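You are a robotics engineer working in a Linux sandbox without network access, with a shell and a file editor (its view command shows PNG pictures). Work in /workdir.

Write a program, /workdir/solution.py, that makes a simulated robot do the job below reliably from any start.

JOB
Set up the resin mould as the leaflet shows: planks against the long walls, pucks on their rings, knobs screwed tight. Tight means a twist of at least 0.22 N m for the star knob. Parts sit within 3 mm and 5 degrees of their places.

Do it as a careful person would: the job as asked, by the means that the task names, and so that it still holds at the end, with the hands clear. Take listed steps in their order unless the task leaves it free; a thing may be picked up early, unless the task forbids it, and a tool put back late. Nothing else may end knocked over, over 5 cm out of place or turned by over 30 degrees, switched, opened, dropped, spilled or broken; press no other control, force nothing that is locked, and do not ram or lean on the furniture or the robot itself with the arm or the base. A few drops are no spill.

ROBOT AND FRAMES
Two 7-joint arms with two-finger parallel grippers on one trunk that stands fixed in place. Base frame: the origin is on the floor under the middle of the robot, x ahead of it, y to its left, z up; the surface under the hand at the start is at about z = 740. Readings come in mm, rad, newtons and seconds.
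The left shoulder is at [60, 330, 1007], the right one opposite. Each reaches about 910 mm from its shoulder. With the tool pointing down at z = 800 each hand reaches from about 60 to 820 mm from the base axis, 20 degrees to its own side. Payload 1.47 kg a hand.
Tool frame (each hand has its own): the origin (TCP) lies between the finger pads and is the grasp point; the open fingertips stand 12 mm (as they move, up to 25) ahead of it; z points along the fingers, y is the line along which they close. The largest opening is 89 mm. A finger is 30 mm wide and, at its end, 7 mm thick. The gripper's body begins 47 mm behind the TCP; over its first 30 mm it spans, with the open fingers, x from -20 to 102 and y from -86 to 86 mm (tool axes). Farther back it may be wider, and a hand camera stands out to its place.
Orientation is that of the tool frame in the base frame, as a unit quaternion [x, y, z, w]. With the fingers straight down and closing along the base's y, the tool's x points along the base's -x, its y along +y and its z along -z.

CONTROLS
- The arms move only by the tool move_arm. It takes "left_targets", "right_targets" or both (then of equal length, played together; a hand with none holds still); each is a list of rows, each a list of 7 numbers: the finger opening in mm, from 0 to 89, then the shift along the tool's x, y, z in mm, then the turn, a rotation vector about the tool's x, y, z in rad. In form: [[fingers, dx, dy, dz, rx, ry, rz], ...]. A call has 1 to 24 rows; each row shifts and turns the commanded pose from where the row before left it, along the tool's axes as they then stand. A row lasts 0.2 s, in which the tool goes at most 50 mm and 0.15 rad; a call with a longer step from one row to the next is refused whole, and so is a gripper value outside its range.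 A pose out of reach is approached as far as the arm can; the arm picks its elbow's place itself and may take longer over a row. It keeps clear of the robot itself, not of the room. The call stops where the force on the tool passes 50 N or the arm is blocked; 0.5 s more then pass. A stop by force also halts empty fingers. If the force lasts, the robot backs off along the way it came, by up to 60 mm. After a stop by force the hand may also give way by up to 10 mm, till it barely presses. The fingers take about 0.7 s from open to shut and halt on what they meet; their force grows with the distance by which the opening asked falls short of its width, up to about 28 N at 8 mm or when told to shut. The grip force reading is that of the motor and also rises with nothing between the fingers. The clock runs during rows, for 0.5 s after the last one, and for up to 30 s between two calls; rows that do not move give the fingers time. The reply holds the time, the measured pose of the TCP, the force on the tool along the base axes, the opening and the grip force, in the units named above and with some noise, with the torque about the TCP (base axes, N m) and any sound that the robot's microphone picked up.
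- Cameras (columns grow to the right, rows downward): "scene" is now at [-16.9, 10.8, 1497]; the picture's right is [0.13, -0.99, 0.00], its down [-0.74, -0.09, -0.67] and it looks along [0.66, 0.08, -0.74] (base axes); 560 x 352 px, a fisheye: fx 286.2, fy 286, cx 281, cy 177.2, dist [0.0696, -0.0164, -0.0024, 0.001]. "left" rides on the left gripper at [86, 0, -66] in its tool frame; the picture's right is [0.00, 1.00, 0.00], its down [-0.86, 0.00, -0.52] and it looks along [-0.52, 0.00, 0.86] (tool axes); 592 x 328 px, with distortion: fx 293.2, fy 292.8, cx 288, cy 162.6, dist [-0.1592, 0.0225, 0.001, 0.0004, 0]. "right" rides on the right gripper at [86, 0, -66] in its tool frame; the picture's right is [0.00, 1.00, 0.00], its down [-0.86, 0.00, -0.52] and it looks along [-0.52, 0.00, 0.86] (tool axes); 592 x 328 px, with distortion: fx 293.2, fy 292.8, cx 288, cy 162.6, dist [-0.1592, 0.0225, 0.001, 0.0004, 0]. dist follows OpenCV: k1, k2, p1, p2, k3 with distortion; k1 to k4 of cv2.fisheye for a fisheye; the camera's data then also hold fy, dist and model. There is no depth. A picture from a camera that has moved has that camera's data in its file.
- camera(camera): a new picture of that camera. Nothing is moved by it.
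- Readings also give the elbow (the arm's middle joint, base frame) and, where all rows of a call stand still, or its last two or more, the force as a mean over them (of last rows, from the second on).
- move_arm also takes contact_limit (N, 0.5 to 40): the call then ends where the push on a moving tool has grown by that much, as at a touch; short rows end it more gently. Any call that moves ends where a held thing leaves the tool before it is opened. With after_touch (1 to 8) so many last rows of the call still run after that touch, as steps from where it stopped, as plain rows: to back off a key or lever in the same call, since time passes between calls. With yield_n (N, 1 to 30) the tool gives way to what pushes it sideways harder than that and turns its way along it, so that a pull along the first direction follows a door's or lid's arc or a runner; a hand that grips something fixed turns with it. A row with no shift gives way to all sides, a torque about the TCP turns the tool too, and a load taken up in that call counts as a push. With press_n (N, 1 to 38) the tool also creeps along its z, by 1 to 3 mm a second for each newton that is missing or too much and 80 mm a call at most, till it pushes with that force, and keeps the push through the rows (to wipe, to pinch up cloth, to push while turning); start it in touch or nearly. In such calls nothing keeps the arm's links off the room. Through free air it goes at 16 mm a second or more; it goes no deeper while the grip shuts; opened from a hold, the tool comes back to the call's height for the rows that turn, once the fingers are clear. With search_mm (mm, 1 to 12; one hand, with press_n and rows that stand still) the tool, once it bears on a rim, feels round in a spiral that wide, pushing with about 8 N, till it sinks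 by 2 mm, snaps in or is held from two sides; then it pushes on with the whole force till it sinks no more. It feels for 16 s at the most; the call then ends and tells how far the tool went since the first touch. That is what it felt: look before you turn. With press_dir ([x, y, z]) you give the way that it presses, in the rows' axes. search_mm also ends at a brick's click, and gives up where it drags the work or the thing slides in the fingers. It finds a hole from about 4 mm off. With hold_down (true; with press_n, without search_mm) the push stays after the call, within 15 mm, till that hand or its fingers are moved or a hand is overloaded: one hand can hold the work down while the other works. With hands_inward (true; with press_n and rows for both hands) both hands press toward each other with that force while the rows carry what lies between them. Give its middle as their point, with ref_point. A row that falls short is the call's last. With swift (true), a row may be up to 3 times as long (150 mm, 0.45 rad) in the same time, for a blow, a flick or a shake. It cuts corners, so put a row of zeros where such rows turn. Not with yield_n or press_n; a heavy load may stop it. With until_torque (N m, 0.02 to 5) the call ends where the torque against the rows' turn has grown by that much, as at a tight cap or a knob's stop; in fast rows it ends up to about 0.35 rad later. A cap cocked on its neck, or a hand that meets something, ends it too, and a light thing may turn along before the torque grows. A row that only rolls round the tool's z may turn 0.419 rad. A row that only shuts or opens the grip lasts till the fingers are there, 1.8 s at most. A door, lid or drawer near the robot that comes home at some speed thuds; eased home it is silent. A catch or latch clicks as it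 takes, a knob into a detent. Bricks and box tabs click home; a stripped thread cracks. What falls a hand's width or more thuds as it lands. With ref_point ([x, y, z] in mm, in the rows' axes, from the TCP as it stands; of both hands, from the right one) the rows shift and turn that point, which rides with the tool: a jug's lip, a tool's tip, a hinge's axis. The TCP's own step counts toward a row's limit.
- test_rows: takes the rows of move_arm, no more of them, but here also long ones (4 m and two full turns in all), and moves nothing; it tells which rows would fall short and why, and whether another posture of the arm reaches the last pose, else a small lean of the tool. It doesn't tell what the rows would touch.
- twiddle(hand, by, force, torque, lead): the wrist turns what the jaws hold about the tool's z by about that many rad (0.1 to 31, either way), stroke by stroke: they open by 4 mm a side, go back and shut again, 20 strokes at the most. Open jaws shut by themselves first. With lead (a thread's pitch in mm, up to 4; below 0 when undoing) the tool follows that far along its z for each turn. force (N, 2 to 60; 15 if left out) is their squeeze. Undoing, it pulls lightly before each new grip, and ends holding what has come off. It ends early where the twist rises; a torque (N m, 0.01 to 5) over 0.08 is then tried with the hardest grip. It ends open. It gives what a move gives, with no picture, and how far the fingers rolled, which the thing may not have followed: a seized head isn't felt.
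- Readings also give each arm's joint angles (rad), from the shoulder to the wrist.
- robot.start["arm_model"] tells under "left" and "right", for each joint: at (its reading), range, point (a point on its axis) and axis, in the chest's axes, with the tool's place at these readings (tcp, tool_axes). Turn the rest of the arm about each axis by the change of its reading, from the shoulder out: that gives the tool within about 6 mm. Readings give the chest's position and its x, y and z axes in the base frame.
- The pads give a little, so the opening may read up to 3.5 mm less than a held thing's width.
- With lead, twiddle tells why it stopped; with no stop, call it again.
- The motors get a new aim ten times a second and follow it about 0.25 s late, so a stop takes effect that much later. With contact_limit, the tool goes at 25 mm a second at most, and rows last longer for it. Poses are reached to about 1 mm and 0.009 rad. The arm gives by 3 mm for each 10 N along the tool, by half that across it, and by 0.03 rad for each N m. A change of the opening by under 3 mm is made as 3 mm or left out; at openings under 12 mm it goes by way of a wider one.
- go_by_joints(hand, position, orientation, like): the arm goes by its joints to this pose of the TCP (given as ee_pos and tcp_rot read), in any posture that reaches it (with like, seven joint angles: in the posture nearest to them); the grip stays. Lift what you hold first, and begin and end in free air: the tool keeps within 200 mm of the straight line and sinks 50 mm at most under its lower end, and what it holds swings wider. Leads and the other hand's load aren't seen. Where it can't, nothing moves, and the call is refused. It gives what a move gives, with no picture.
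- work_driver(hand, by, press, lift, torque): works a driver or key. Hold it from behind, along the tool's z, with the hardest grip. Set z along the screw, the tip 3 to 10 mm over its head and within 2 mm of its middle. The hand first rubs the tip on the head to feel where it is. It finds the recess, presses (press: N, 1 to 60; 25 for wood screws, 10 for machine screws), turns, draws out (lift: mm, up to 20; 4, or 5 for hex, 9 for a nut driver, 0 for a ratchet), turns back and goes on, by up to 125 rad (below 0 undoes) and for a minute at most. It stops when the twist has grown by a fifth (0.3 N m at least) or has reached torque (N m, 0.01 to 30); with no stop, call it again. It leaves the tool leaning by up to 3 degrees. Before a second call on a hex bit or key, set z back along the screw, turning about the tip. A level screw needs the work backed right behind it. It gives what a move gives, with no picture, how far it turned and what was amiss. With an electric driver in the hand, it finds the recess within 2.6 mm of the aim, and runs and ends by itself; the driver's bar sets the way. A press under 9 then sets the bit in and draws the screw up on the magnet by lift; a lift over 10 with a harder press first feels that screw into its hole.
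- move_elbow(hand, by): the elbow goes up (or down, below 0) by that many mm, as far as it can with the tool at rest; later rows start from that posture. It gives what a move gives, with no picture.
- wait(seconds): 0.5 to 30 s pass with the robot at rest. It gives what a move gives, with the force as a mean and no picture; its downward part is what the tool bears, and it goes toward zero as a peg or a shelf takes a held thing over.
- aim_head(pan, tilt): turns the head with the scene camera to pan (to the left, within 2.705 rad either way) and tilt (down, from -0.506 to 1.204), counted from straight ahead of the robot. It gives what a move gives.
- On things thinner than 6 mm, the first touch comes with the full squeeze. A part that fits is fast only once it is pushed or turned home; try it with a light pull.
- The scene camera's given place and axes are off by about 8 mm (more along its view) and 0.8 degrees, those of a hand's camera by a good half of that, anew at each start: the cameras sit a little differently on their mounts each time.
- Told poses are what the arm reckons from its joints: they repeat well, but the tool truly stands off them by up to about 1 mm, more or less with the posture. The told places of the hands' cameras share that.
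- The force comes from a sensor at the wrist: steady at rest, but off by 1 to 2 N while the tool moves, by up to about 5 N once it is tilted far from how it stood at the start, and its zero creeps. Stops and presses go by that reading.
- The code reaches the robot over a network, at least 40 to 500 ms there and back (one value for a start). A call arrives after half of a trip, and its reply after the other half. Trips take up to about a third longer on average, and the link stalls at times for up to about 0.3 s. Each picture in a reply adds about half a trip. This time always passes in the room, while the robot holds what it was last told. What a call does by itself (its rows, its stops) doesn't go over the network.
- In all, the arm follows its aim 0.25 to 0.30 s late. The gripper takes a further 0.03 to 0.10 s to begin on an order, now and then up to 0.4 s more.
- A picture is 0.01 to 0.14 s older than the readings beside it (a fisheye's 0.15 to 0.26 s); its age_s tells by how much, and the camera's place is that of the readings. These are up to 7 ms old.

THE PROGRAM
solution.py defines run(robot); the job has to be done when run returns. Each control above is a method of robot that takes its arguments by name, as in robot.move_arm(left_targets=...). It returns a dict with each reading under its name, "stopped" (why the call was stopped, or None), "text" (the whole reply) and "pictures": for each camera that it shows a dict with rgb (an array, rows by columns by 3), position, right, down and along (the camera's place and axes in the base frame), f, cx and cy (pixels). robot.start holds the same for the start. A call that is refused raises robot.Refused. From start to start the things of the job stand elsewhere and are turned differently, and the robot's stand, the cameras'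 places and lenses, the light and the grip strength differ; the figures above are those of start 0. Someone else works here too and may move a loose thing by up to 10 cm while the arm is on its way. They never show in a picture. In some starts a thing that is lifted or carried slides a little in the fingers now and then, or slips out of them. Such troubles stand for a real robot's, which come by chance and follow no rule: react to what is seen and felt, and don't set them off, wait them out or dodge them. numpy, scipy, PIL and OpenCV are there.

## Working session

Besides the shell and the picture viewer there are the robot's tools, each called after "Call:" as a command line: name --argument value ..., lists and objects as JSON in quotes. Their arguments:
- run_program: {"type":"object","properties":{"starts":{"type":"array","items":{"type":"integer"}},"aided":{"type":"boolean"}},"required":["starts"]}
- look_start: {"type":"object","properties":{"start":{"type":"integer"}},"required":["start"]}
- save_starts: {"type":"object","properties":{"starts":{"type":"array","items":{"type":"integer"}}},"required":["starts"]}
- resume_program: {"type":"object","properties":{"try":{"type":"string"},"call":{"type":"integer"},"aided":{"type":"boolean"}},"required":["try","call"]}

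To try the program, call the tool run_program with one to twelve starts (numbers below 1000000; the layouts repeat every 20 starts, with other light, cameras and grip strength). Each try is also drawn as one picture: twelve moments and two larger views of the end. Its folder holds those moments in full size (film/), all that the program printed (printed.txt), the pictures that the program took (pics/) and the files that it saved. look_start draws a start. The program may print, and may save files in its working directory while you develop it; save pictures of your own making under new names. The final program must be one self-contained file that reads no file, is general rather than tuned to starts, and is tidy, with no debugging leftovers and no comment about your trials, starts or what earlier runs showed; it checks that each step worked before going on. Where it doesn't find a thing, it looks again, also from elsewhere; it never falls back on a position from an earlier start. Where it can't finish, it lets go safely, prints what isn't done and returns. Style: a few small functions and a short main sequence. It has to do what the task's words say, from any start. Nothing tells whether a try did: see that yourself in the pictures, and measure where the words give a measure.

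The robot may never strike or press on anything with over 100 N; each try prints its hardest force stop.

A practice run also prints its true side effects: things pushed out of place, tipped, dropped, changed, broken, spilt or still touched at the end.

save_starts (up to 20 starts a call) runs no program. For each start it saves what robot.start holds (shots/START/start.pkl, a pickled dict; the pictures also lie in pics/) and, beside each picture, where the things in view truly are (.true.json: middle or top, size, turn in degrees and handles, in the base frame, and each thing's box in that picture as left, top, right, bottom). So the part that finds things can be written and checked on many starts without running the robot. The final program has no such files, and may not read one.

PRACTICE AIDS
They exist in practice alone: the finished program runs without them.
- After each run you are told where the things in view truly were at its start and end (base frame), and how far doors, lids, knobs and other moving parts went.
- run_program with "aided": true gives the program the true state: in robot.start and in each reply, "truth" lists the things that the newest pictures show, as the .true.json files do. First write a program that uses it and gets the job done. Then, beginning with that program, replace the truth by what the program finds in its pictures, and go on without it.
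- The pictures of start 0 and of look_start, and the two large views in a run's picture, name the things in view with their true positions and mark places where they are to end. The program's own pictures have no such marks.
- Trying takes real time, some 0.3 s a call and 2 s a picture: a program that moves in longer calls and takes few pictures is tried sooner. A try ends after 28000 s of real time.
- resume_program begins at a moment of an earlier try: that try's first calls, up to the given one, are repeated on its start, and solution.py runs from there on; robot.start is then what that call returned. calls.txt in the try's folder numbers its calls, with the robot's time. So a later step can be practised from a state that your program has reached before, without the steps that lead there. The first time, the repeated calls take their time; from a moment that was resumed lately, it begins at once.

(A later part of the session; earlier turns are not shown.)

Call:
run_program --starts '[64,65,66,67,68,69,70,72,74,77]' --aided true

```text
start 64: the program ran to its end; ended at 1221 s after 561 calls; force stops 0; side effects: none; picture: runs/029_start64/film.png
truly, at the start (base frame, mm): long mould wall middle [592.0, 162.0, 761.0], turned -6.0 degrees; short mould wall middle [551.0, -379.0, 761.0], turned 5.0 degrees; clamp bar middle [550.0, -254.0, 747.0], turned -4.0 degrees; long mould wall middle [637.0, 201.0, 761.0], turned 1.0 degrees; short mould wall middle [501.0, -529.0, 761.0], turned -16.0 degrees; clamp bar middle [559.0, -326.0, 747.0], turned 1.0 degrees; pale oak plank middle [541.0, 276.0, 750.0], turned -4.0 degrees; dark oak plank middle [610.0, 410.0, 750.0], turned -16.0 degrees; bow tie middle [408.0, -444.0, 748.0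], turned -141.0 degrees; pressure puck middle [412.0, 137.0, 748.0], turned -76.0 degrees; pressure puck middle [411.0, 81.0, 748.0], turned -79.0 degrees; pressure puck middle [392.0, 7.0, 748.0], turned 161.0 degrees; pressure puck middle [388.0, -45.0, 748.0], turned 14.0 degrees; star knob middle [389.0, -106.0, 750.0], turned -93.0 degrees; star knob middle [359.0, -177.0, 750.0], turned -79.0 degrees; star knob middle [381.0, -276.0, 750.0], turned -58.0 degrees
truly, at the end (base frame, mm): long mould wall middle [516.0, -37.0, 773.0], turned -96.0 degrees; short mould wall middle [551.0, -379.0, 761.0], turned 5.0 degrees; clamp bar middle [550.0, -254.0, 747.0], turned -4.0 degrees; long mould wall middle [667.0, -52.0, 773.0], turned -96.0 degrees; short mould wall middle [582.0, -556.0, 761.0], turned -23.0 degrees; clamp bar middle [559.0, -326.0, 747.0], turned 1.0 degrees; pale oak plank middle [541.0, 276.0, 750.0], turned -4.0 degrees; dark oak plank middle [610.0, 410.0, 750.0], turned -16.0 degrees; bow tie middle [408.0, -444.0, 748.0], turned -141.0 degrees; pressure puck middle [412.0, 137.0, 748.0], turned -76.0 degrees; pressure puck middle [411.0, 81.0, 748.0], turned -79.0 degrees; pressure puck middle [392.0, 7.0, 748.0], turned 161.0 degrees; pressure puck middle [388.0, -45.0, 748.0], turned 14.0 degrees; star knob middle [389.0, -106.0, 750.0], turned -93.0 degrees; star knob middle [359.0, -177.0, 750.0], turned -79.0 degrees; star knob middle [381.0, -276.0, 750.0], turned -58.0 degrees
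3 the part doesn't go home
3 the part doesn't go home
3 the part doesn't go home
3 the part doesn't go home
3 the part doesn't go home
3 the short wall slipped out
3 the part doesn't go home
3 the part doesn't go home
3 the short wall slipped out
3 the part doesn't go home
3 the part doesn't go home
3 the part doesn't go home
Stopped: the part doesn't go home. Not done: short wall, short wall, dark plank, pale plank, bow tie, puck, puck, puck, puck, clamp bar, clamp bar, star knob, star knob, star knob, star knob, tightening the star knobs.
calls 561 time 1220.8

start 65: the program ran to its end; ended at 1499 s after 796 calls; force stops 0; side effects: none; picture: runs/029_start65/film.png
truly, at the start (base frame, mm): long mould wall middle [545.0, 115.0, 761.0], turned 2.0 degrees; short mould wall middle [584.0, -474.0, 761.0], turned -8.0 degrees; clamp bar middle [525.0, -310.0, 747.0], turned 0.0 degrees; long mould wall middle [528.0, 161.0, 761.0], turned -1.0 degrees; short mould wall middle [577.0, -554.0, 761.0], turned 145.0 degrees; clamp bar middle [492.0, -366.0, 747.0], turned -2.0 degrees; pale oak plank middle [489.0, 227.0, 750.0], turned -5.0 degrees; dark oak plank middle [558.0, 380.0, 750.0], turned -14.0 degrees; bow tie middle [350.0, -474.0, 748.0], turned 165.0 degrees; pressure puck middle [351.0, 103.0, 748.0], turned -103.0 degrees; pressure puck middle [337.0, 39.0, 748.0], turned 18.0 degrees; pressure puck middle [368.0, -53.0, 748.0], turned 62.0 degrees; pressure puck middle [315.0, -121.0, 748.0], turned 34.0 degrees; star knob middle [372.0, -170.0, 750.0], turned -87.0 degrees; star knob middle [330.0, -233.0, 750.0], turned 99.0 degrees; star knob middle [351.0, -293.0, 750.0], turned -72.0 degrees
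truly, at the end (base frame, mm): long mould wall middle [617.0, -103.0, 773.0], turned 84.0 degrees; short mould wall middle [529.0, -221.0, 773.0], turned -6.0 degrees; clamp bar middle [535.0, -162.0, 802.0], turned -6.0 degrees; long mould wall middle [465.0, -88.0, 773.0], turned -96.0 degrees; short mould wall middle [554.0, 30.0, 773.0], turned 174.0 degrees; clamp bar middle [548.0, -27.0, 802.0], turned -6.0 degrees; pale oak plank middle [497.0, -92.0, 768.0], turned -96.0 degrees; dark oak plank middle [585.0, -101.0, 768.0], turned 84.0 degrees; bow tie middle [542.0, -96.0, 778.0], turned -96.0 degrees; pressure puck middle [583.0, -167.0, 786.0], turned -167.0 degrees; pressure puck middle [497.0, -23.0, 786.0], turned 98.0 degrees; pressure puck middle [483.0, -158.0, 786.0], turned 94.0 degrees; star knob middle [652.0, -38.0, 819.0], turned -61.0 degrees; star knob middle [443.0, -17.0, 819.0], turned 139.0 degrees; star knob middle [639.0, -173.0, 819.0], turned 97.0 degrees; star knob middle [430.0, -152.0, 819.0], turned 17.0 degrees
calls 796 time 1498.1

start 66: the program ran to its end; ended at 1575 s after 787 calls; force stops 0; side effects: none; picture: runs/029_start66/film.png
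truly, at the start (base frame, mm): long mould wall middle [523.0, 71.0, 761.0], turned -1.0 degrees; short mould wall middle [479.0, -512.0, 761.0], turned -1.0 degrees; clamp bar middle [464.0, -346.0, 747.0], turned 1.0 degrees; long mould wall middle [485.0, 139.0, 761.0], turned 2.0 degrees; short mould wall middle [408.0, -607.0, 761.0], turned -63.0 degrees; clamp bar middle [470.0, -409.0, 747.0], turned -4.0 degrees; pale oak plank middle [464.0, 195.0, 750.0], turned 2.0 degrees; dark oak plank middle [514.0, 309.0, 750.0], turned -13.0 degrees; bow tie middle [526.0, -621.0, 748.0], turned 110.0 degrees; pressure puck middle [296.0, 57.0, 748.0], turned -94.0 degrees; pressure puck middle [307.0, -35.0, 748.0], turned -91.0 degrees; pressure puck middle [317.0, -124.0, 748.0], turned -126.0 degrees; pressure puck middle [321.0, -237.0, 748.0], turned -84.0 degrees; star knob middle [261.0, -251.0, 750.0], turned -11.0 degrees; star knob middle [289.0, -326.0, 750.0], turned -151.0 degrees; star knob middle [275.0, -390.0, 750.0], turned -18.0 degrees
truly, at the end (base frame, mm): long mould wall middle [566.0, -153.0, 773.0], turned 84.0 degrees; short mould wall middle [478.0, -270.0, 773.0], turned -6.0 degrees; clamp bar middle [484.0, -212.0, 802.0], turned -6.0 degrees; long mould wall middle [414.0, -137.0, 773.0], turned -96.0 degrees; short mould wall middle [503.0, -19.0, 773.0], turned -6.0 degrees; clamp bar middle [498.0, -76.0, 802.0], turned -6.0 degrees; pale oak plank middle [446.0, -141.0, 768.0], turned -96.0 degrees; dark oak plank middle [534.0, -150.0, 768.0], turned 84.0 degrees; bow tie middle [491.0, -146.0, 778.0], turned 84.0 degrees; pressure puck middle [547.0, -83.0, 786.0], turned -161.0 degrees; pressure puck middle [532.0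, -217.0, 786.0], turned -145.0 degrees; pressure puck middle [447.0, -72.0, 786.0], turned -53.0 degrees; pressure puck middle [432.0, -207.0, 786.0], turned -82.0 degrees; star knob middle [602.0, -88.0, 819.0], turned 40.0 degrees; star knob middle [393.0, -66.0, 819.0], turned -106.0 degrees; star knob middle [379.0, -201.0, 819.0], turned 75.0 degrees
calls 787 time 1574.3

start 67: the program ran to its end; ended at 1712 s after 821 calls; force stops 0; side effects: none; picture: runs/029_start67/film.png
truly, at the start (base frame, mm): long mould wall middle [492.0, 62.0, 761.0], turned -6.0 degrees; short mould wall middle [508.0, -473.0, 761.0], turned -13.0 degrees; clamp bar middle [444.0, -358.0, 747.0], turned 2.0 degrees; long mould wall middle [523.0, 122.0, 761.0], turned -4.0 degrees; short mould wall middle [447.0, -587.0, 761.0], turned 76.0 degrees; clamp bar middle [501.0, -404.0, 747.0], turned 0.0 degrees; pale oak plank middle [488.0, 185.0, 750.0], turned -1.0 degrees; dark oak plank middle [575.0, 325.0, 750.0], turned -168.0 degrees; bow tie middle [296.0, -496.0, 748.0], turned 52.0 degrees; pressure puck middle [314.0, 47.0, 748.0], turned -119.0 degrees; pressure puck middle [319.0, -89.0, 748.0], turned -102.0 degrees; pressure puck middle [318.0, -35.0, 748.0], turned 69.0 degrees; pressure puck middle [284.0, -140.0, 748.0], turned -115.0 degrees; star knob middle [277.0, -219.0, 750.0], turned -125.0 degrees; star knob middle [293.0, -286.0, 750.0], turned -76.0 degrees; star knob middle [281.0, -349.0, 750.0], turned -56.0 degrees
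truly, at the end (base frame, mm): long mould wall middle [414.0, -136.0, 773.0], turned -95.0 degrees; short mould wall middle [503.0, -18.0, 773.0], turned -6.0 degrees; clamp bar middle [484.0, -210.0, 802.0], turned -6.0 degrees; long mould wall middle [566.0, -151.0, 773.0], turned 84.0 degrees; short mould wall middle [478.0, -269.0, 773.0], turned 174.0 degrees; clamp bar middle [497.0, -75.0, 802.0], turned -6.0 degrees; pale oak plank middle [446.0, -138.0, 768.0], turned -95.0 degrees; dark oak plank middle [534.0, -147.0, 768.0], turned 84.0 degrees; bow tie middle [490.0, -143.0, 778.0], turned 85.0 degrees; pressure puck middle [533.0, -215.0, 786.0], turned 177.0 degrees; pressure puck middle [446.0, -71.0, 786.0], turned -60.0 degrees; pressure puck middle [546.0, -80.0, 786.0], turned 120.0 degrees; pressure puck middle [433.0, -206.0, 786.0], turned -63.0 degrees; star knob middle [601.0, -86.0, 819.0], turned 7.0 degrees; star knob middle [392.0, -65.0, 819.0], turned -45.0 degrees; star knob middle [379.0, -201.0, 819.0], turned -65.0 degrees
12 the clamp bar is not in the fingers as it should be
calls 821 time 1710.8

start 68: the program ran to its end; ended at 1496 s after 900 calls; force stops 0; side effects: none; picture: runs/029_start68/film.png
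truly, at the start (base frame, mm): long mould wall middle [592.0, 162.0, 761.0], turned -6.0 degrees; short mould wall middle [644.0, -381.0, 761.0], turned 3.0 degrees; clamp bar middle [542.0, -249.0, 747.0], turned 1.0 degrees; long mould wall middle [597.0, 212.0, 761.0], turned -6.0 degrees; short mould wall middle [569.0, -491.0, 761.0], turned 89.0 degrees; clamp bar middle [609.0, -321.0, 747.0], turned -8.0 degrees; pale oak plank middle [640.0, 286.0, 750.0], turned -2.0 degrees; dark oak plank middle [612.0, 414.0, 750.0], turned 160.0 degrees; bow tie middle [452.0, -427.0, 748.0], turned 89.0 degrees; pressure puck middle [417.0, 163.0, 748.0], turned -80.0 degrees; pressure puck middle [396.0, 82.0, 748.0], turned -79.0 degrees; pressure puck middle [409.0, 20.0, 748.0], turned -111.0 degrees; pressure puck middle [415.0, -77.0, 748.0], turned -101.0 degrees; star knob middle [350.0, -88.0, 750.0], turned 82.0 degrees; star knob middle [416.0, -131.0, 750.0], turned -112.0 degrees; star knob middle [377.0, -217.0, 750.0], turned -35.0 degrees
truly, at the end (base frame, mm): long mould wall middle [667.0, -51.0, 773.0], turned 84.0 degrees; short mould wall middle [578.0, -169.0, 773.0], turned -6.0 degrees; clamp bar middle [585.0, -110.0, 802.0], turned -6.0 degrees; long mould wall middle [516.0, -35.0, 773.0], turned -96.0 degrees; short mould wall middle [606.0, 82.0, 773.0], turned 174.0 degrees; clamp bar middle [600.0, 25.0, 802.0], turned -6.0 degrees; pale oak plank middle [548.0, -38.0, 768.0], turned -96.0 degrees; dark oak plank middle [635.0, -47.0, 768.0], turned 84.0 degrees; bow tie middle [593.0, -42.0, 778.0], turned 84.0 degrees; pressure puck middle [533.0, -105.0, 786.0], turned -134.0 degrees; pressure puck middle [649.0, 18.0,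 786.0], turned -75.0 degrees; pressure puck middle [549.0, 30.0, 786.0], turned -50.0 degrees; star knob middle [495.0, 36.0, 819.0], turned 79.0 degrees; star knob middle [688.0, -122.0, 819.0], turned -85.0 degrees; star knob middle [480.0, -99.0, 819.0], turned -42.0 degrees; star knob middle [703.0, 13.0, 819.0], turned -16.0 degrees
calls 900 time 1495.3

start 69: the program ran to its end; ended at 1533 s after 866 calls; force stops 0; side effects: none; picture: runs/029_start69/film.png
truly, at the start (base frame, mm): long mould wall middle [642.0, 212.0, 761.0], turned -6.0 degrees; short mould wall middle [621.0, -332.0, 761.0], turned 1.0 degrees; clamp bar middle [609.0, -202.0, 747.0], turned -6.0 degrees; long mould wall middle [660.0, 267.0, 761.0], turned -3.0 degrees; short mould wall middle [792.0, -383.0, 761.0], turned -85.0 degrees; clamp bar middle [623.0, -271.0, 747.0], turned 3.0 degrees; pale oak plank middle [654.0, 329.0, 750.0], turned -6.0 degrees; dark oak plank middle [599.0, 446.0, 750.0], turned -21.0 degrees; bow tie middle [437.0, -429.0, 748.0], turned -41.0 degrees; pressure puck middle [460.0, 182.0, 748.0], turned -103.0 degrees; pressure puck middle [453.0, 119.0, 748.0], turned -85.0 degrees; pressure puck middle [454.0, 59.0, 748.0], turned 132.0 degrees; pressure puck middle [448.0, 1.0, 748.0], turned -90.0 degrees; star knob middle [442.0, -61.0, 750.0], turned -116.0 degrees; star knob middle [461.0, -132.0, 750.0], turned -74.0 degrees; star knob middle [426.0, -192.0, 750.0], turned -5.0 degrees
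truly, at the end (base frame, mm): long mould wall middle [711.0, -1.0, 773.0], turned 83.0 degrees; short mould wall middle [620.0, -117.0, 773.0], turned -7.0 degrees; clamp bar middle [627.0, -58.0, 802.0], turned -7.0 degrees; long mould wall middle [560.0, 17.0, 773.0], turned -97.0 degrees; short mould wall middle [651.0, 133.0, 773.0], turned -7.0 degrees; clamp bar middle [644.0, 76.0, 802.0], turned 173.0 degrees; pale oak plank middle [592.0, 14.0, 768.0], turned -97.0 degrees; dark oak plank middle [679.0, 3.0, 768.0], turned 83.0 degrees; bow tie middle [636.0, 8.0, 778.0], turned -97.0 degrees; pressure puck middle [577.0, -53.0, 786.0], turned 155.0 degrees; pressure puck middle [676.0, -65.0, 786.0], turned -142.0 degrees; star knob middle [539.0, 89.0, 819.0], turned -152.0 degrees; star knob middle [747.0, 63.0, 819.0], turned 53.0 degrees; star knob middle [731.0, -72.0, 819.0], turned -84.0 degrees; star knob middle [522.0, -46.0, 819.0], turned 33.0 degrees
15 the star knob doesn't go in
calls 866 time 1532.8

start 70: the program ran to its end; ended at 1445 s after 826 calls; force stops 0; side effects: none; picture: runs/029_start70/film.png
truly, at the start (base frame, mm): long mould wall middle [542.0, 162.0, 761.0], turned -6.0 degrees; short mould wall middle [583.0, -417.0, 761.0], turned -15.0 degrees; clamp bar middle [499.0, -254.0, 747.0], turned 1.0 degrees; long mould wall middle [508.0, 220.0, 761.0], turned 0.0 degrees; short mould wall middle [382.0, -470.0, 761.0], turned 95.0 degrees; clamp bar middle [486.0, -321.0, 747.0], turned -4.0 degrees; pale oak plank middle [586.0, 281.0, 750.0], turned 5.0 degrees; dark oak plank middle [638.0, 376.0, 750.0], turned -2.0 degrees; bow tie middle [551.0, -501.0, 748.0], turned 109.0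 degrees; pressure puck middle [360.0, 169.0, 748.0], turned -88.0 degrees; pressure puck middle [356.0, 81.0, 748.0], turned 54.0 degrees; pressure puck middle [335.0, 10.0, 748.0], turned 98.0 degrees; pressure puck middle [341.0, -44.0, 748.0], turned 11.0 degrees; star knob middle [311.0, -110.0, 750.0], turned 132.0 degrees; star knob middle [362.0, -183.0, 750.0], turned -78.0 degrees; star knob middle [311.0, -259.0, 750.0], turned 98.0 degrees
truly, at the end (base frame, mm): long mould wall middle [615.0, -55.0, 773.0], turned 84.0 degrees; short mould wall middle [552.0, 78.0, 773.0], turned -6.0 degrees; clamp bar middle [533.0, -115.0, 802.0], turned -6.0 degrees; long mould wall middle [464.0, -40.0, 773.0], turned -96.0 degrees; short mould wall middle [528.0, -173.0, 773.0], turned 174.0 degrees; clamp bar middle [546.0, 21.0, 802.0], turned -6.0 degrees; pale oak plank middle [495.0, -44.0, 768.0], turned -96.0 degrees; dark oak plank middle [583.0, -52.0, 768.0], turned 84.0 degrees; bow tie middle [540.0, -49.0, 778.0], turned 84.0 degrees; pressure puck middle [483.0, -111.0, 786.0], turned -155.0 degrees; pressure puck middle [496.0, 25.0, 786.0], turned -1.0 degrees; pressure puck middle [582.0, -120.0, 786.0], turned 42.0 degrees; star knob middle [650.0, 10.0, 819.0], turned -179.0 degrees; star knob middle [637.0, -126.0, 819.0], turned 40.0 degrees; star knob middle [441.0, 30.0, 819.0], turned 135.0 degrees; star knob middle [428.0, -105.0, 819.0], turned 117.0 degrees
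3 the short wall slipped out
calls 826 time 1444.5

start 72: the program ran to its end; ended at 1325 s after 761 calls; force stops 0; side effects: none; picture: runs/029_start72/film.png
truly, at the start (base frame, mm): long mould wall middle [492.0, 62.0, 761.0], turned -6.0 degrees; short mould wall middle [445.0, -486.0, 761.0], turned -13.0 degrees; clamp bar middle [482.0, -358.0, 747.0], turned -2.0 degrees; long mould wall middle [602.0, 107.0, 761.0], turned 0.0 degrees; short mould wall middle [308.0, -561.0, 761.0], turned 12.0 degrees; clamp bar middle [494.0, -426.0, 747.0], turned -1.0 degrees; pale oak plank middle [469.0, 183.0, 750.0], turned 175.0 degrees; dark oak plank middle [442.0, 330.0, 750.0], turned -36.0 degrees; bow tie middle [577.0, -586.0, 748.0], turned -30.0 degrees; pressure puck middle [316.0, 98.0, 748.0], turned 104.0 degrees; pressure puck middle [309.0, 8.0, 748.0], turned -110.0 degrees; pressure puck middle [314.0, -54.0, 748.0], turned -76.0 degrees; pressure puck middle [271.0, -111.0, 748.0], turned -105.0 degrees; star knob middle [298.0, -215.0, 750.0], turned -125.0 degrees; star knob middle [262.0, -287.0, 750.0], turned -87.0 degrees; star knob middle [304.0, -396.0, 750.0], turned -30.0 degrees
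truly, at the end (base frame, mm): long mould wall middle [567.0, -150.0, 773.0], turned 84.0 degrees; short mould wall middle [505.0, -16.0, 773.0], turned -6.0 degrees; clamp bar middle [484.0, -208.0, 802.0], turned -6.0 degrees; long mould wall middle [415.0, -133.0, 773.0], turned -96.0 degrees; short mould wall middle [478.0, -267.0, 773.0], turned -6.0 degrees; clamp bar middle [498.0, -73.0, 802.0], turned -6.0 degrees; pale oak plank middle [447.0, -136.0, 768.0], turned -96.0 degrees; dark oak plank middle [535.0, -146.0, 768.0], turned 84.0 degrees; bow tie middle [492.0, -141.0, 778.0], turned -96.0 degrees; pressure puck middle [532.0, -214.0, 786.0], turned 39.0 degrees; pressure puck middle [433.0, -202.0, 786.0], turned -171.0 degrees; pressure puck middle [548.0, -78.0, 786.0], turned -26.0 degrees; pressure puck middle [449.0, -69.0, 786.0], turned -50.0 degrees; star knob middle [588.0, -220.0, 819.0], turned 91.0 degrees; star knob middle [394.0, -62.0, 819.0], turned -46.0 degrees; star knob middle [379.0, -197.0, 819.0], turned 44.0 degrees
calls 761 time 1325.2

start 74: the program ran to its end; ended at 1335 s after 803 calls; force stops 0; side effects: none; picture: runs/029_start74/film.png
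truly, at the start (base frame, mm): long mould wall middle [542.0, 212.0, 761.0], turned -6.0 degrees; short mould wall middle [536.0, -326.0, 761.0], turned 3.0 degrees; clamp bar middle [540.0, -213.0, 747.0], turned 0.0 degrees; long mould wall middle [537.0, 279.0, 761.0], turned -11.0 degrees; short mould wall middle [403.0, -396.0, 761.0], turned 174.0 degrees; clamp bar middle [515.0, -272.0, 747.0], turned -6.0 degrees; pale oak plank middle [607.0, 356.0, 750.0], turned 0.0 degrees; dark oak plank middle [600.0, 482.0, 750.0], turned 12.0 degrees; bow tie middle [717.0, -395.0, 748.0], turned 70.0 degrees; pressure puck middle [355.0, 247.0, 748.0], turned -72.0 degrees; pressure puck middle [359.0, 168.0, 748.0], turned 47.0 degrees; pressure puck middle [322.0, 42.0, 748.0], turned -17.0 degrees; pressure puck middle [374.0, 65.0, 748.0], turned 6.0 degrees; star knob middle [363.0, -15.0, 750.0], turned -106.0 degrees; star knob middle [354.0, -130.0, 750.0], turned 122.0 degrees; star knob middle [360.0, -70.0, 750.0], turned -179.0 degrees
truly, at the end (base frame, mm): long mould wall middle [463.0, 15.0, 773.0], turned -96.0 degrees; short mould wall middle [553.0, 132.0, 773.0], turned 174.0 degrees; clamp bar middle [531.0, -59.0, 802.0], turned -6.0 degrees; long mould wall middle [615.0, -1.0, 773.0], turned 84.0 degrees; short mould wall middle [525.0, -118.0, 773.0], turned 174.0 degrees; clamp bar middle [547.0, 76.0, 802.0], turned -6.0 degrees; pale oak plank middle [495.0, 12.0, 768.0], turned -96.0 degrees; dark oak plank middle [583.0, 2.0, 768.0], turned 84.0 degrees; bow tie middle [539.0, 7.0, 778.0], turned 84.0 degrees; pressure puck middle [481.0, -55.0, 786.0], turned -145.0 degrees; pressure puck middle [496.0, 81.0, 786.0], turned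 -16.0 degrees; pressure puck middle [597.0, 70.0, 786.0], turned -85.0 degrees; star knob middle [651.0, 63.0, 819.0], turned -99.0 degrees; star knob middle [636.0, -72.0, 819.0], turned 93.0 degrees; star knob middle [442.0, 87.0, 819.0], turned 160.0 degrees; star knob middle [427.0, -49.0, 819.0], turned -31.0 degrees
calls 803 time 1334.8

start 77: the program ran to its end; ended at 1321 s after 762 calls; force stops 0; side effects: none; picture: runs/029_start77/film.png
truly, at the start (base frame, mm): long mould wall middle [596.0, 105.0, 761.0], turned 3.0 degrees; short mould wall middle [600.0, -465.0, 761.0], turned 16.0 degrees; clamp bar middle [586.0, -312.0, 747.0], turned 1.0 degrees; long mould wall middle [579.0, 151.0, 761.0], turned 0.0 degrees; short mould wall middle [464.0, -571.0, 761.0], turned -159.0 degrees; clamp bar middle [559.0, -398.0, 747.0], turned -6.0 degrees; pale oak plank middle [562.0, 233.0, 750.0], turned -6.0 degrees; dark oak plank middle [541.0, 377.0, 750.0], turned -19.0 degrees; bow tie middle [442.0, -480.0, 748.0], turned -52.0 degrees; pressure puck middle [398.0, 100.0, 748.0], turned -77.0 degrees; pressure puck middle [419.0, -26.0, 748.0], turned -109.0 degrees; pressure puck middle [378.0, 44.0, 748.0], turned -60.0 degrees; pressure puck middle [383.0, -97.0, 748.0], turned 74.0 degrees; star knob middle [391.0, -174.0, 750.0], turned -84.0 degrees; star knob middle [370.0, -229.0, 750.0], turned -96.0 degrees; star knob middle [382.0, -295.0, 750.0], turned -107.0 degrees
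truly, at the end (base frame, mm): long mould wall middle [666.0, -103.0, 773.0], turned 84.0 degrees; short mould wall middle [577.0, -220.0, 773.0], turned -6.0 degrees; clamp bar middle [584.0, -161.0, 802.0], turned -6.0 degrees; long mould wall middle [514.0, -87.0, 773.0], turned -96.0 degrees; short mould wall middle [604.0, 30.0, 773.0], turned 174.0 degrees; clamp bar middle [598.0, -26.0, 802.0], turned -6.0 degrees; pale oak plank middle [546.0, -90.0, 768.0], turned -96.0 degrees; dark oak plank middle [634.0, -100.0, 768.0], turned 84.0 degrees; bow tie middle [590.0, -95.0, 778.0], turned -96.0 degrees; pressure puck middle [532.0, -157.0, 786.0], turned -141.0 degrees; pressure puck middle [646.0, -32.0, 786.0], turned -149.0 degrees; pressure puck middle [547.0, -22.0, 786.0], turned 117.0 degrees; star knob middle [493.0, -16.0, 819.0], turned 14.0 degrees; star knob middle [478.0, -151.0, 819.0], turned -96.0 degrees; star knob middle [702.0, -38.0, 819.0], turned 61.0 degrees; star knob middle [687.0, -174.0, 819.0], turned -88.0 degrees
calls 762 time 1321.2
```

```bash
cd /workdir; dev/rep.sh 029 | uniq | cut -c1-260 | head -90; python3 dev/ev.py 029
```

```text
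== 029_start64
 |1 |2 |3
   T:the part doesn't go home <recover> <put_aside> {long mould wall [512,-37,774] -96 tilt 10} {short mould wall [509,-531,761] -17 tilt 0}
   T:the part doesn't go home <recover> <put_aside> {short mould wall [517,-533,761] -17 tilt 0}
   T:the part doesn't go home <recover> <put_aside> {short mould wall [524,-535,761] -17 tilt 0}
   T:the part doesn't go home <recover> <put_aside> {short mould wall [531,-537,761] -17 tilt 0}
   T:the part doesn't go home <recover> <put_aside> {short mould wall [540,-539,761] -17 tilt 0}
   T:the short wall slipped out <recover> <search>
   T:the part doesn't go home <recover> <put_aside> {short mould wall [549,-541,761] -17 tilt 0}
   T:the part doesn't go home <recover> <put_aside> {short mould wall [557,-544,761] -17 tilt 0}
   T:the short wall slipped out <recover> {short mould wall [560,-547,761] -23 tilt 0} <search>
   T:the part doesn't go home <recover> <put_aside> {short mould wall [566,-550,761] -23 tilt 0}
   T:the part doesn't go home <recover> <put_aside> {short mould wall [574,-553,761] -22 tilt 0}
   T:the part doesn't go home <put_aside> {short mould wall [582,-556,761] -23 tilt 0}
== 029_start65
 |1 |2 |3 |4 (-0.2 0.0 1.8 s0.87) |5 |6 |7 |8 |9 |10 |11 |12 |13 |14 |15 |16 |17 <right_wall> <right_wall> |18 tight@156 |19 tight@157 |20 tight@6 |21 tight@178
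== 029_start66
 |1 |2 |3 (0.4 -0.0 1.6 s0.83) |4 (-0.1 0.1 1.9 s0.84) |5 |6 |7 |8 |9 |10 |11 |12 |13 |14 |15 |16 |17 <right_wall> <right_wall> |18 tight@154 |19 tight@179 |20 tight@180 |21 tight@12
== 029_start67
 |1 |2 |3 (-0.0 -0.0 1.8 s0.80) |4 |5 |6 |7 |8 |9 |10 |11 (0.3 0.2 0.2 s0.62) |12
   T:the clamp bar is not in the fingers as it should be <recover> <put_aside> {clamp bar [445,-404,747] 0 tilt 0} |13 |14 (0.6 -0.7 -0.1 s0.62) |15 |16 |17 <right_wall> <right_wall> |18 tight@9 |19 tight@156 |20 |21 tight@181 |22 tight@60
== 029_start68
 |1 |2 |3 |4 |5 |6 |7 |8 |9 |10 |11 |12 |13 |14 (1.3 -1.0 0.1 s0.43) |15 |16 |17 <right_wall> <right_wall> |18 tight@2 |19 tight@159 |20 tight@4 |21 tight@176
== 029_start69
 |1 |2 |3 |4 (0.3 0.1 1.6 s0.91) |5 |6 (1.2 -0.5 0.0 s0.64) |7 |8 (0.2 0.4 0.3 s0.62) |9 |10 |11 |12 |13 |14 (0.1 -0.6 0.1 s0.61) |15
   T:the star knob doesn't go in <recover> <put_aside> {long mould wall [713,-2,773] 83 tilt 0} {short mould wall [623,-118,773] -7 tilt 0} {clamp bar [630,-60,802] -7 tilt 0} {long mould wall [562,16,773] -97 tilt 0} {pale oak plank [594,13,768] -96 tilt 0} {
== 029_start70
 |1 |2 |3
   T:the short wall slipped out <recover> <search> |4 |5 |6 |7 |8 |9 |10 |11 |12 |13 |14 |15 |16 |17 <right_wall> <right_wall> |18 tight@156 |19 tight@155 |20 tight@181 |21 tight@15
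== 029_start72
 |1 |2 |3 (0.6 0.0 2.1 s0.76) |4 |5 (-2.1 -1.0 0.0 s0.77) |6 |7 |8 |9 (0.0 0.0 0.2 s0.63) |10 |11 |12 |13 |14 |15 |16 |17 <right_wall> <right_wall> |18 tight@152 |19 tight@163 |20 tight@180 |21 tight@171
== 029_start74
 |1 |2 |3 (-0.7 0.0 2.6 s0.80) |4 |5 |6 |7 |8 |9 |10 |11 |12 |13 |14 |15 |16 |17 <right_wall> <right_wall> |18 tight@194 |19 tight@161 |20 tight@173 |21 tight@15
== 029_start77
 |1 |2 |3 (0.5 0.1 2.7 s0.78) |4 |5 |6 |7 |8 |9 |10 |11 |12 |13 |14 (0.1 -0.1 0.0 s0.64) |15 |16 |17 <right_wall> <right_wall> |18 tight@154 |19 tight@162 |20 tight@181 |21 tight@170
/workdir/runs/029_start64/truth.pkl 1-dimensional array given. Array must be two-dimensional
029_start65 n=16 base 541,-95,-5.7 press(50,-68):[-1.2,0.7,-0.5] press(-50,-68):[-1.6,-0.2,-0.5]
029_start66 n=16 base 490,-145,-5.9 bow(0,0):[0.9,-1.3,0.0] press(-50,-68):[-1.5,-0.1,-0.5]
029_start67 n=16 base 490,-143,-5.6 
029_start68 n=16 base 592,-43,-6.3 bow(0,0):[1.2,1.3,0.0] press(-50,-68):[-1.5,0.1,-0.5]
029_start69 n=15 base 635,8,-7.0 
029_start70 n=15 base 539,-48,-5.5 bow(0,0):[0.8,-1.3,0.0]
029_start72 n=16 base 491,-141,-6.3 press(50,-68):[-1.4,0.1,-0.5] press(-50,-68):[-1.2,1.3,-0.5]
029_start74 n=16 base 539,7,-6.4 clamp(0,-68):[-0.6,1.4,0.0]
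029_start77 n=16 base 590,-95,-6.2 clamp(0,-68):[1.0,1.6,0.0]
```

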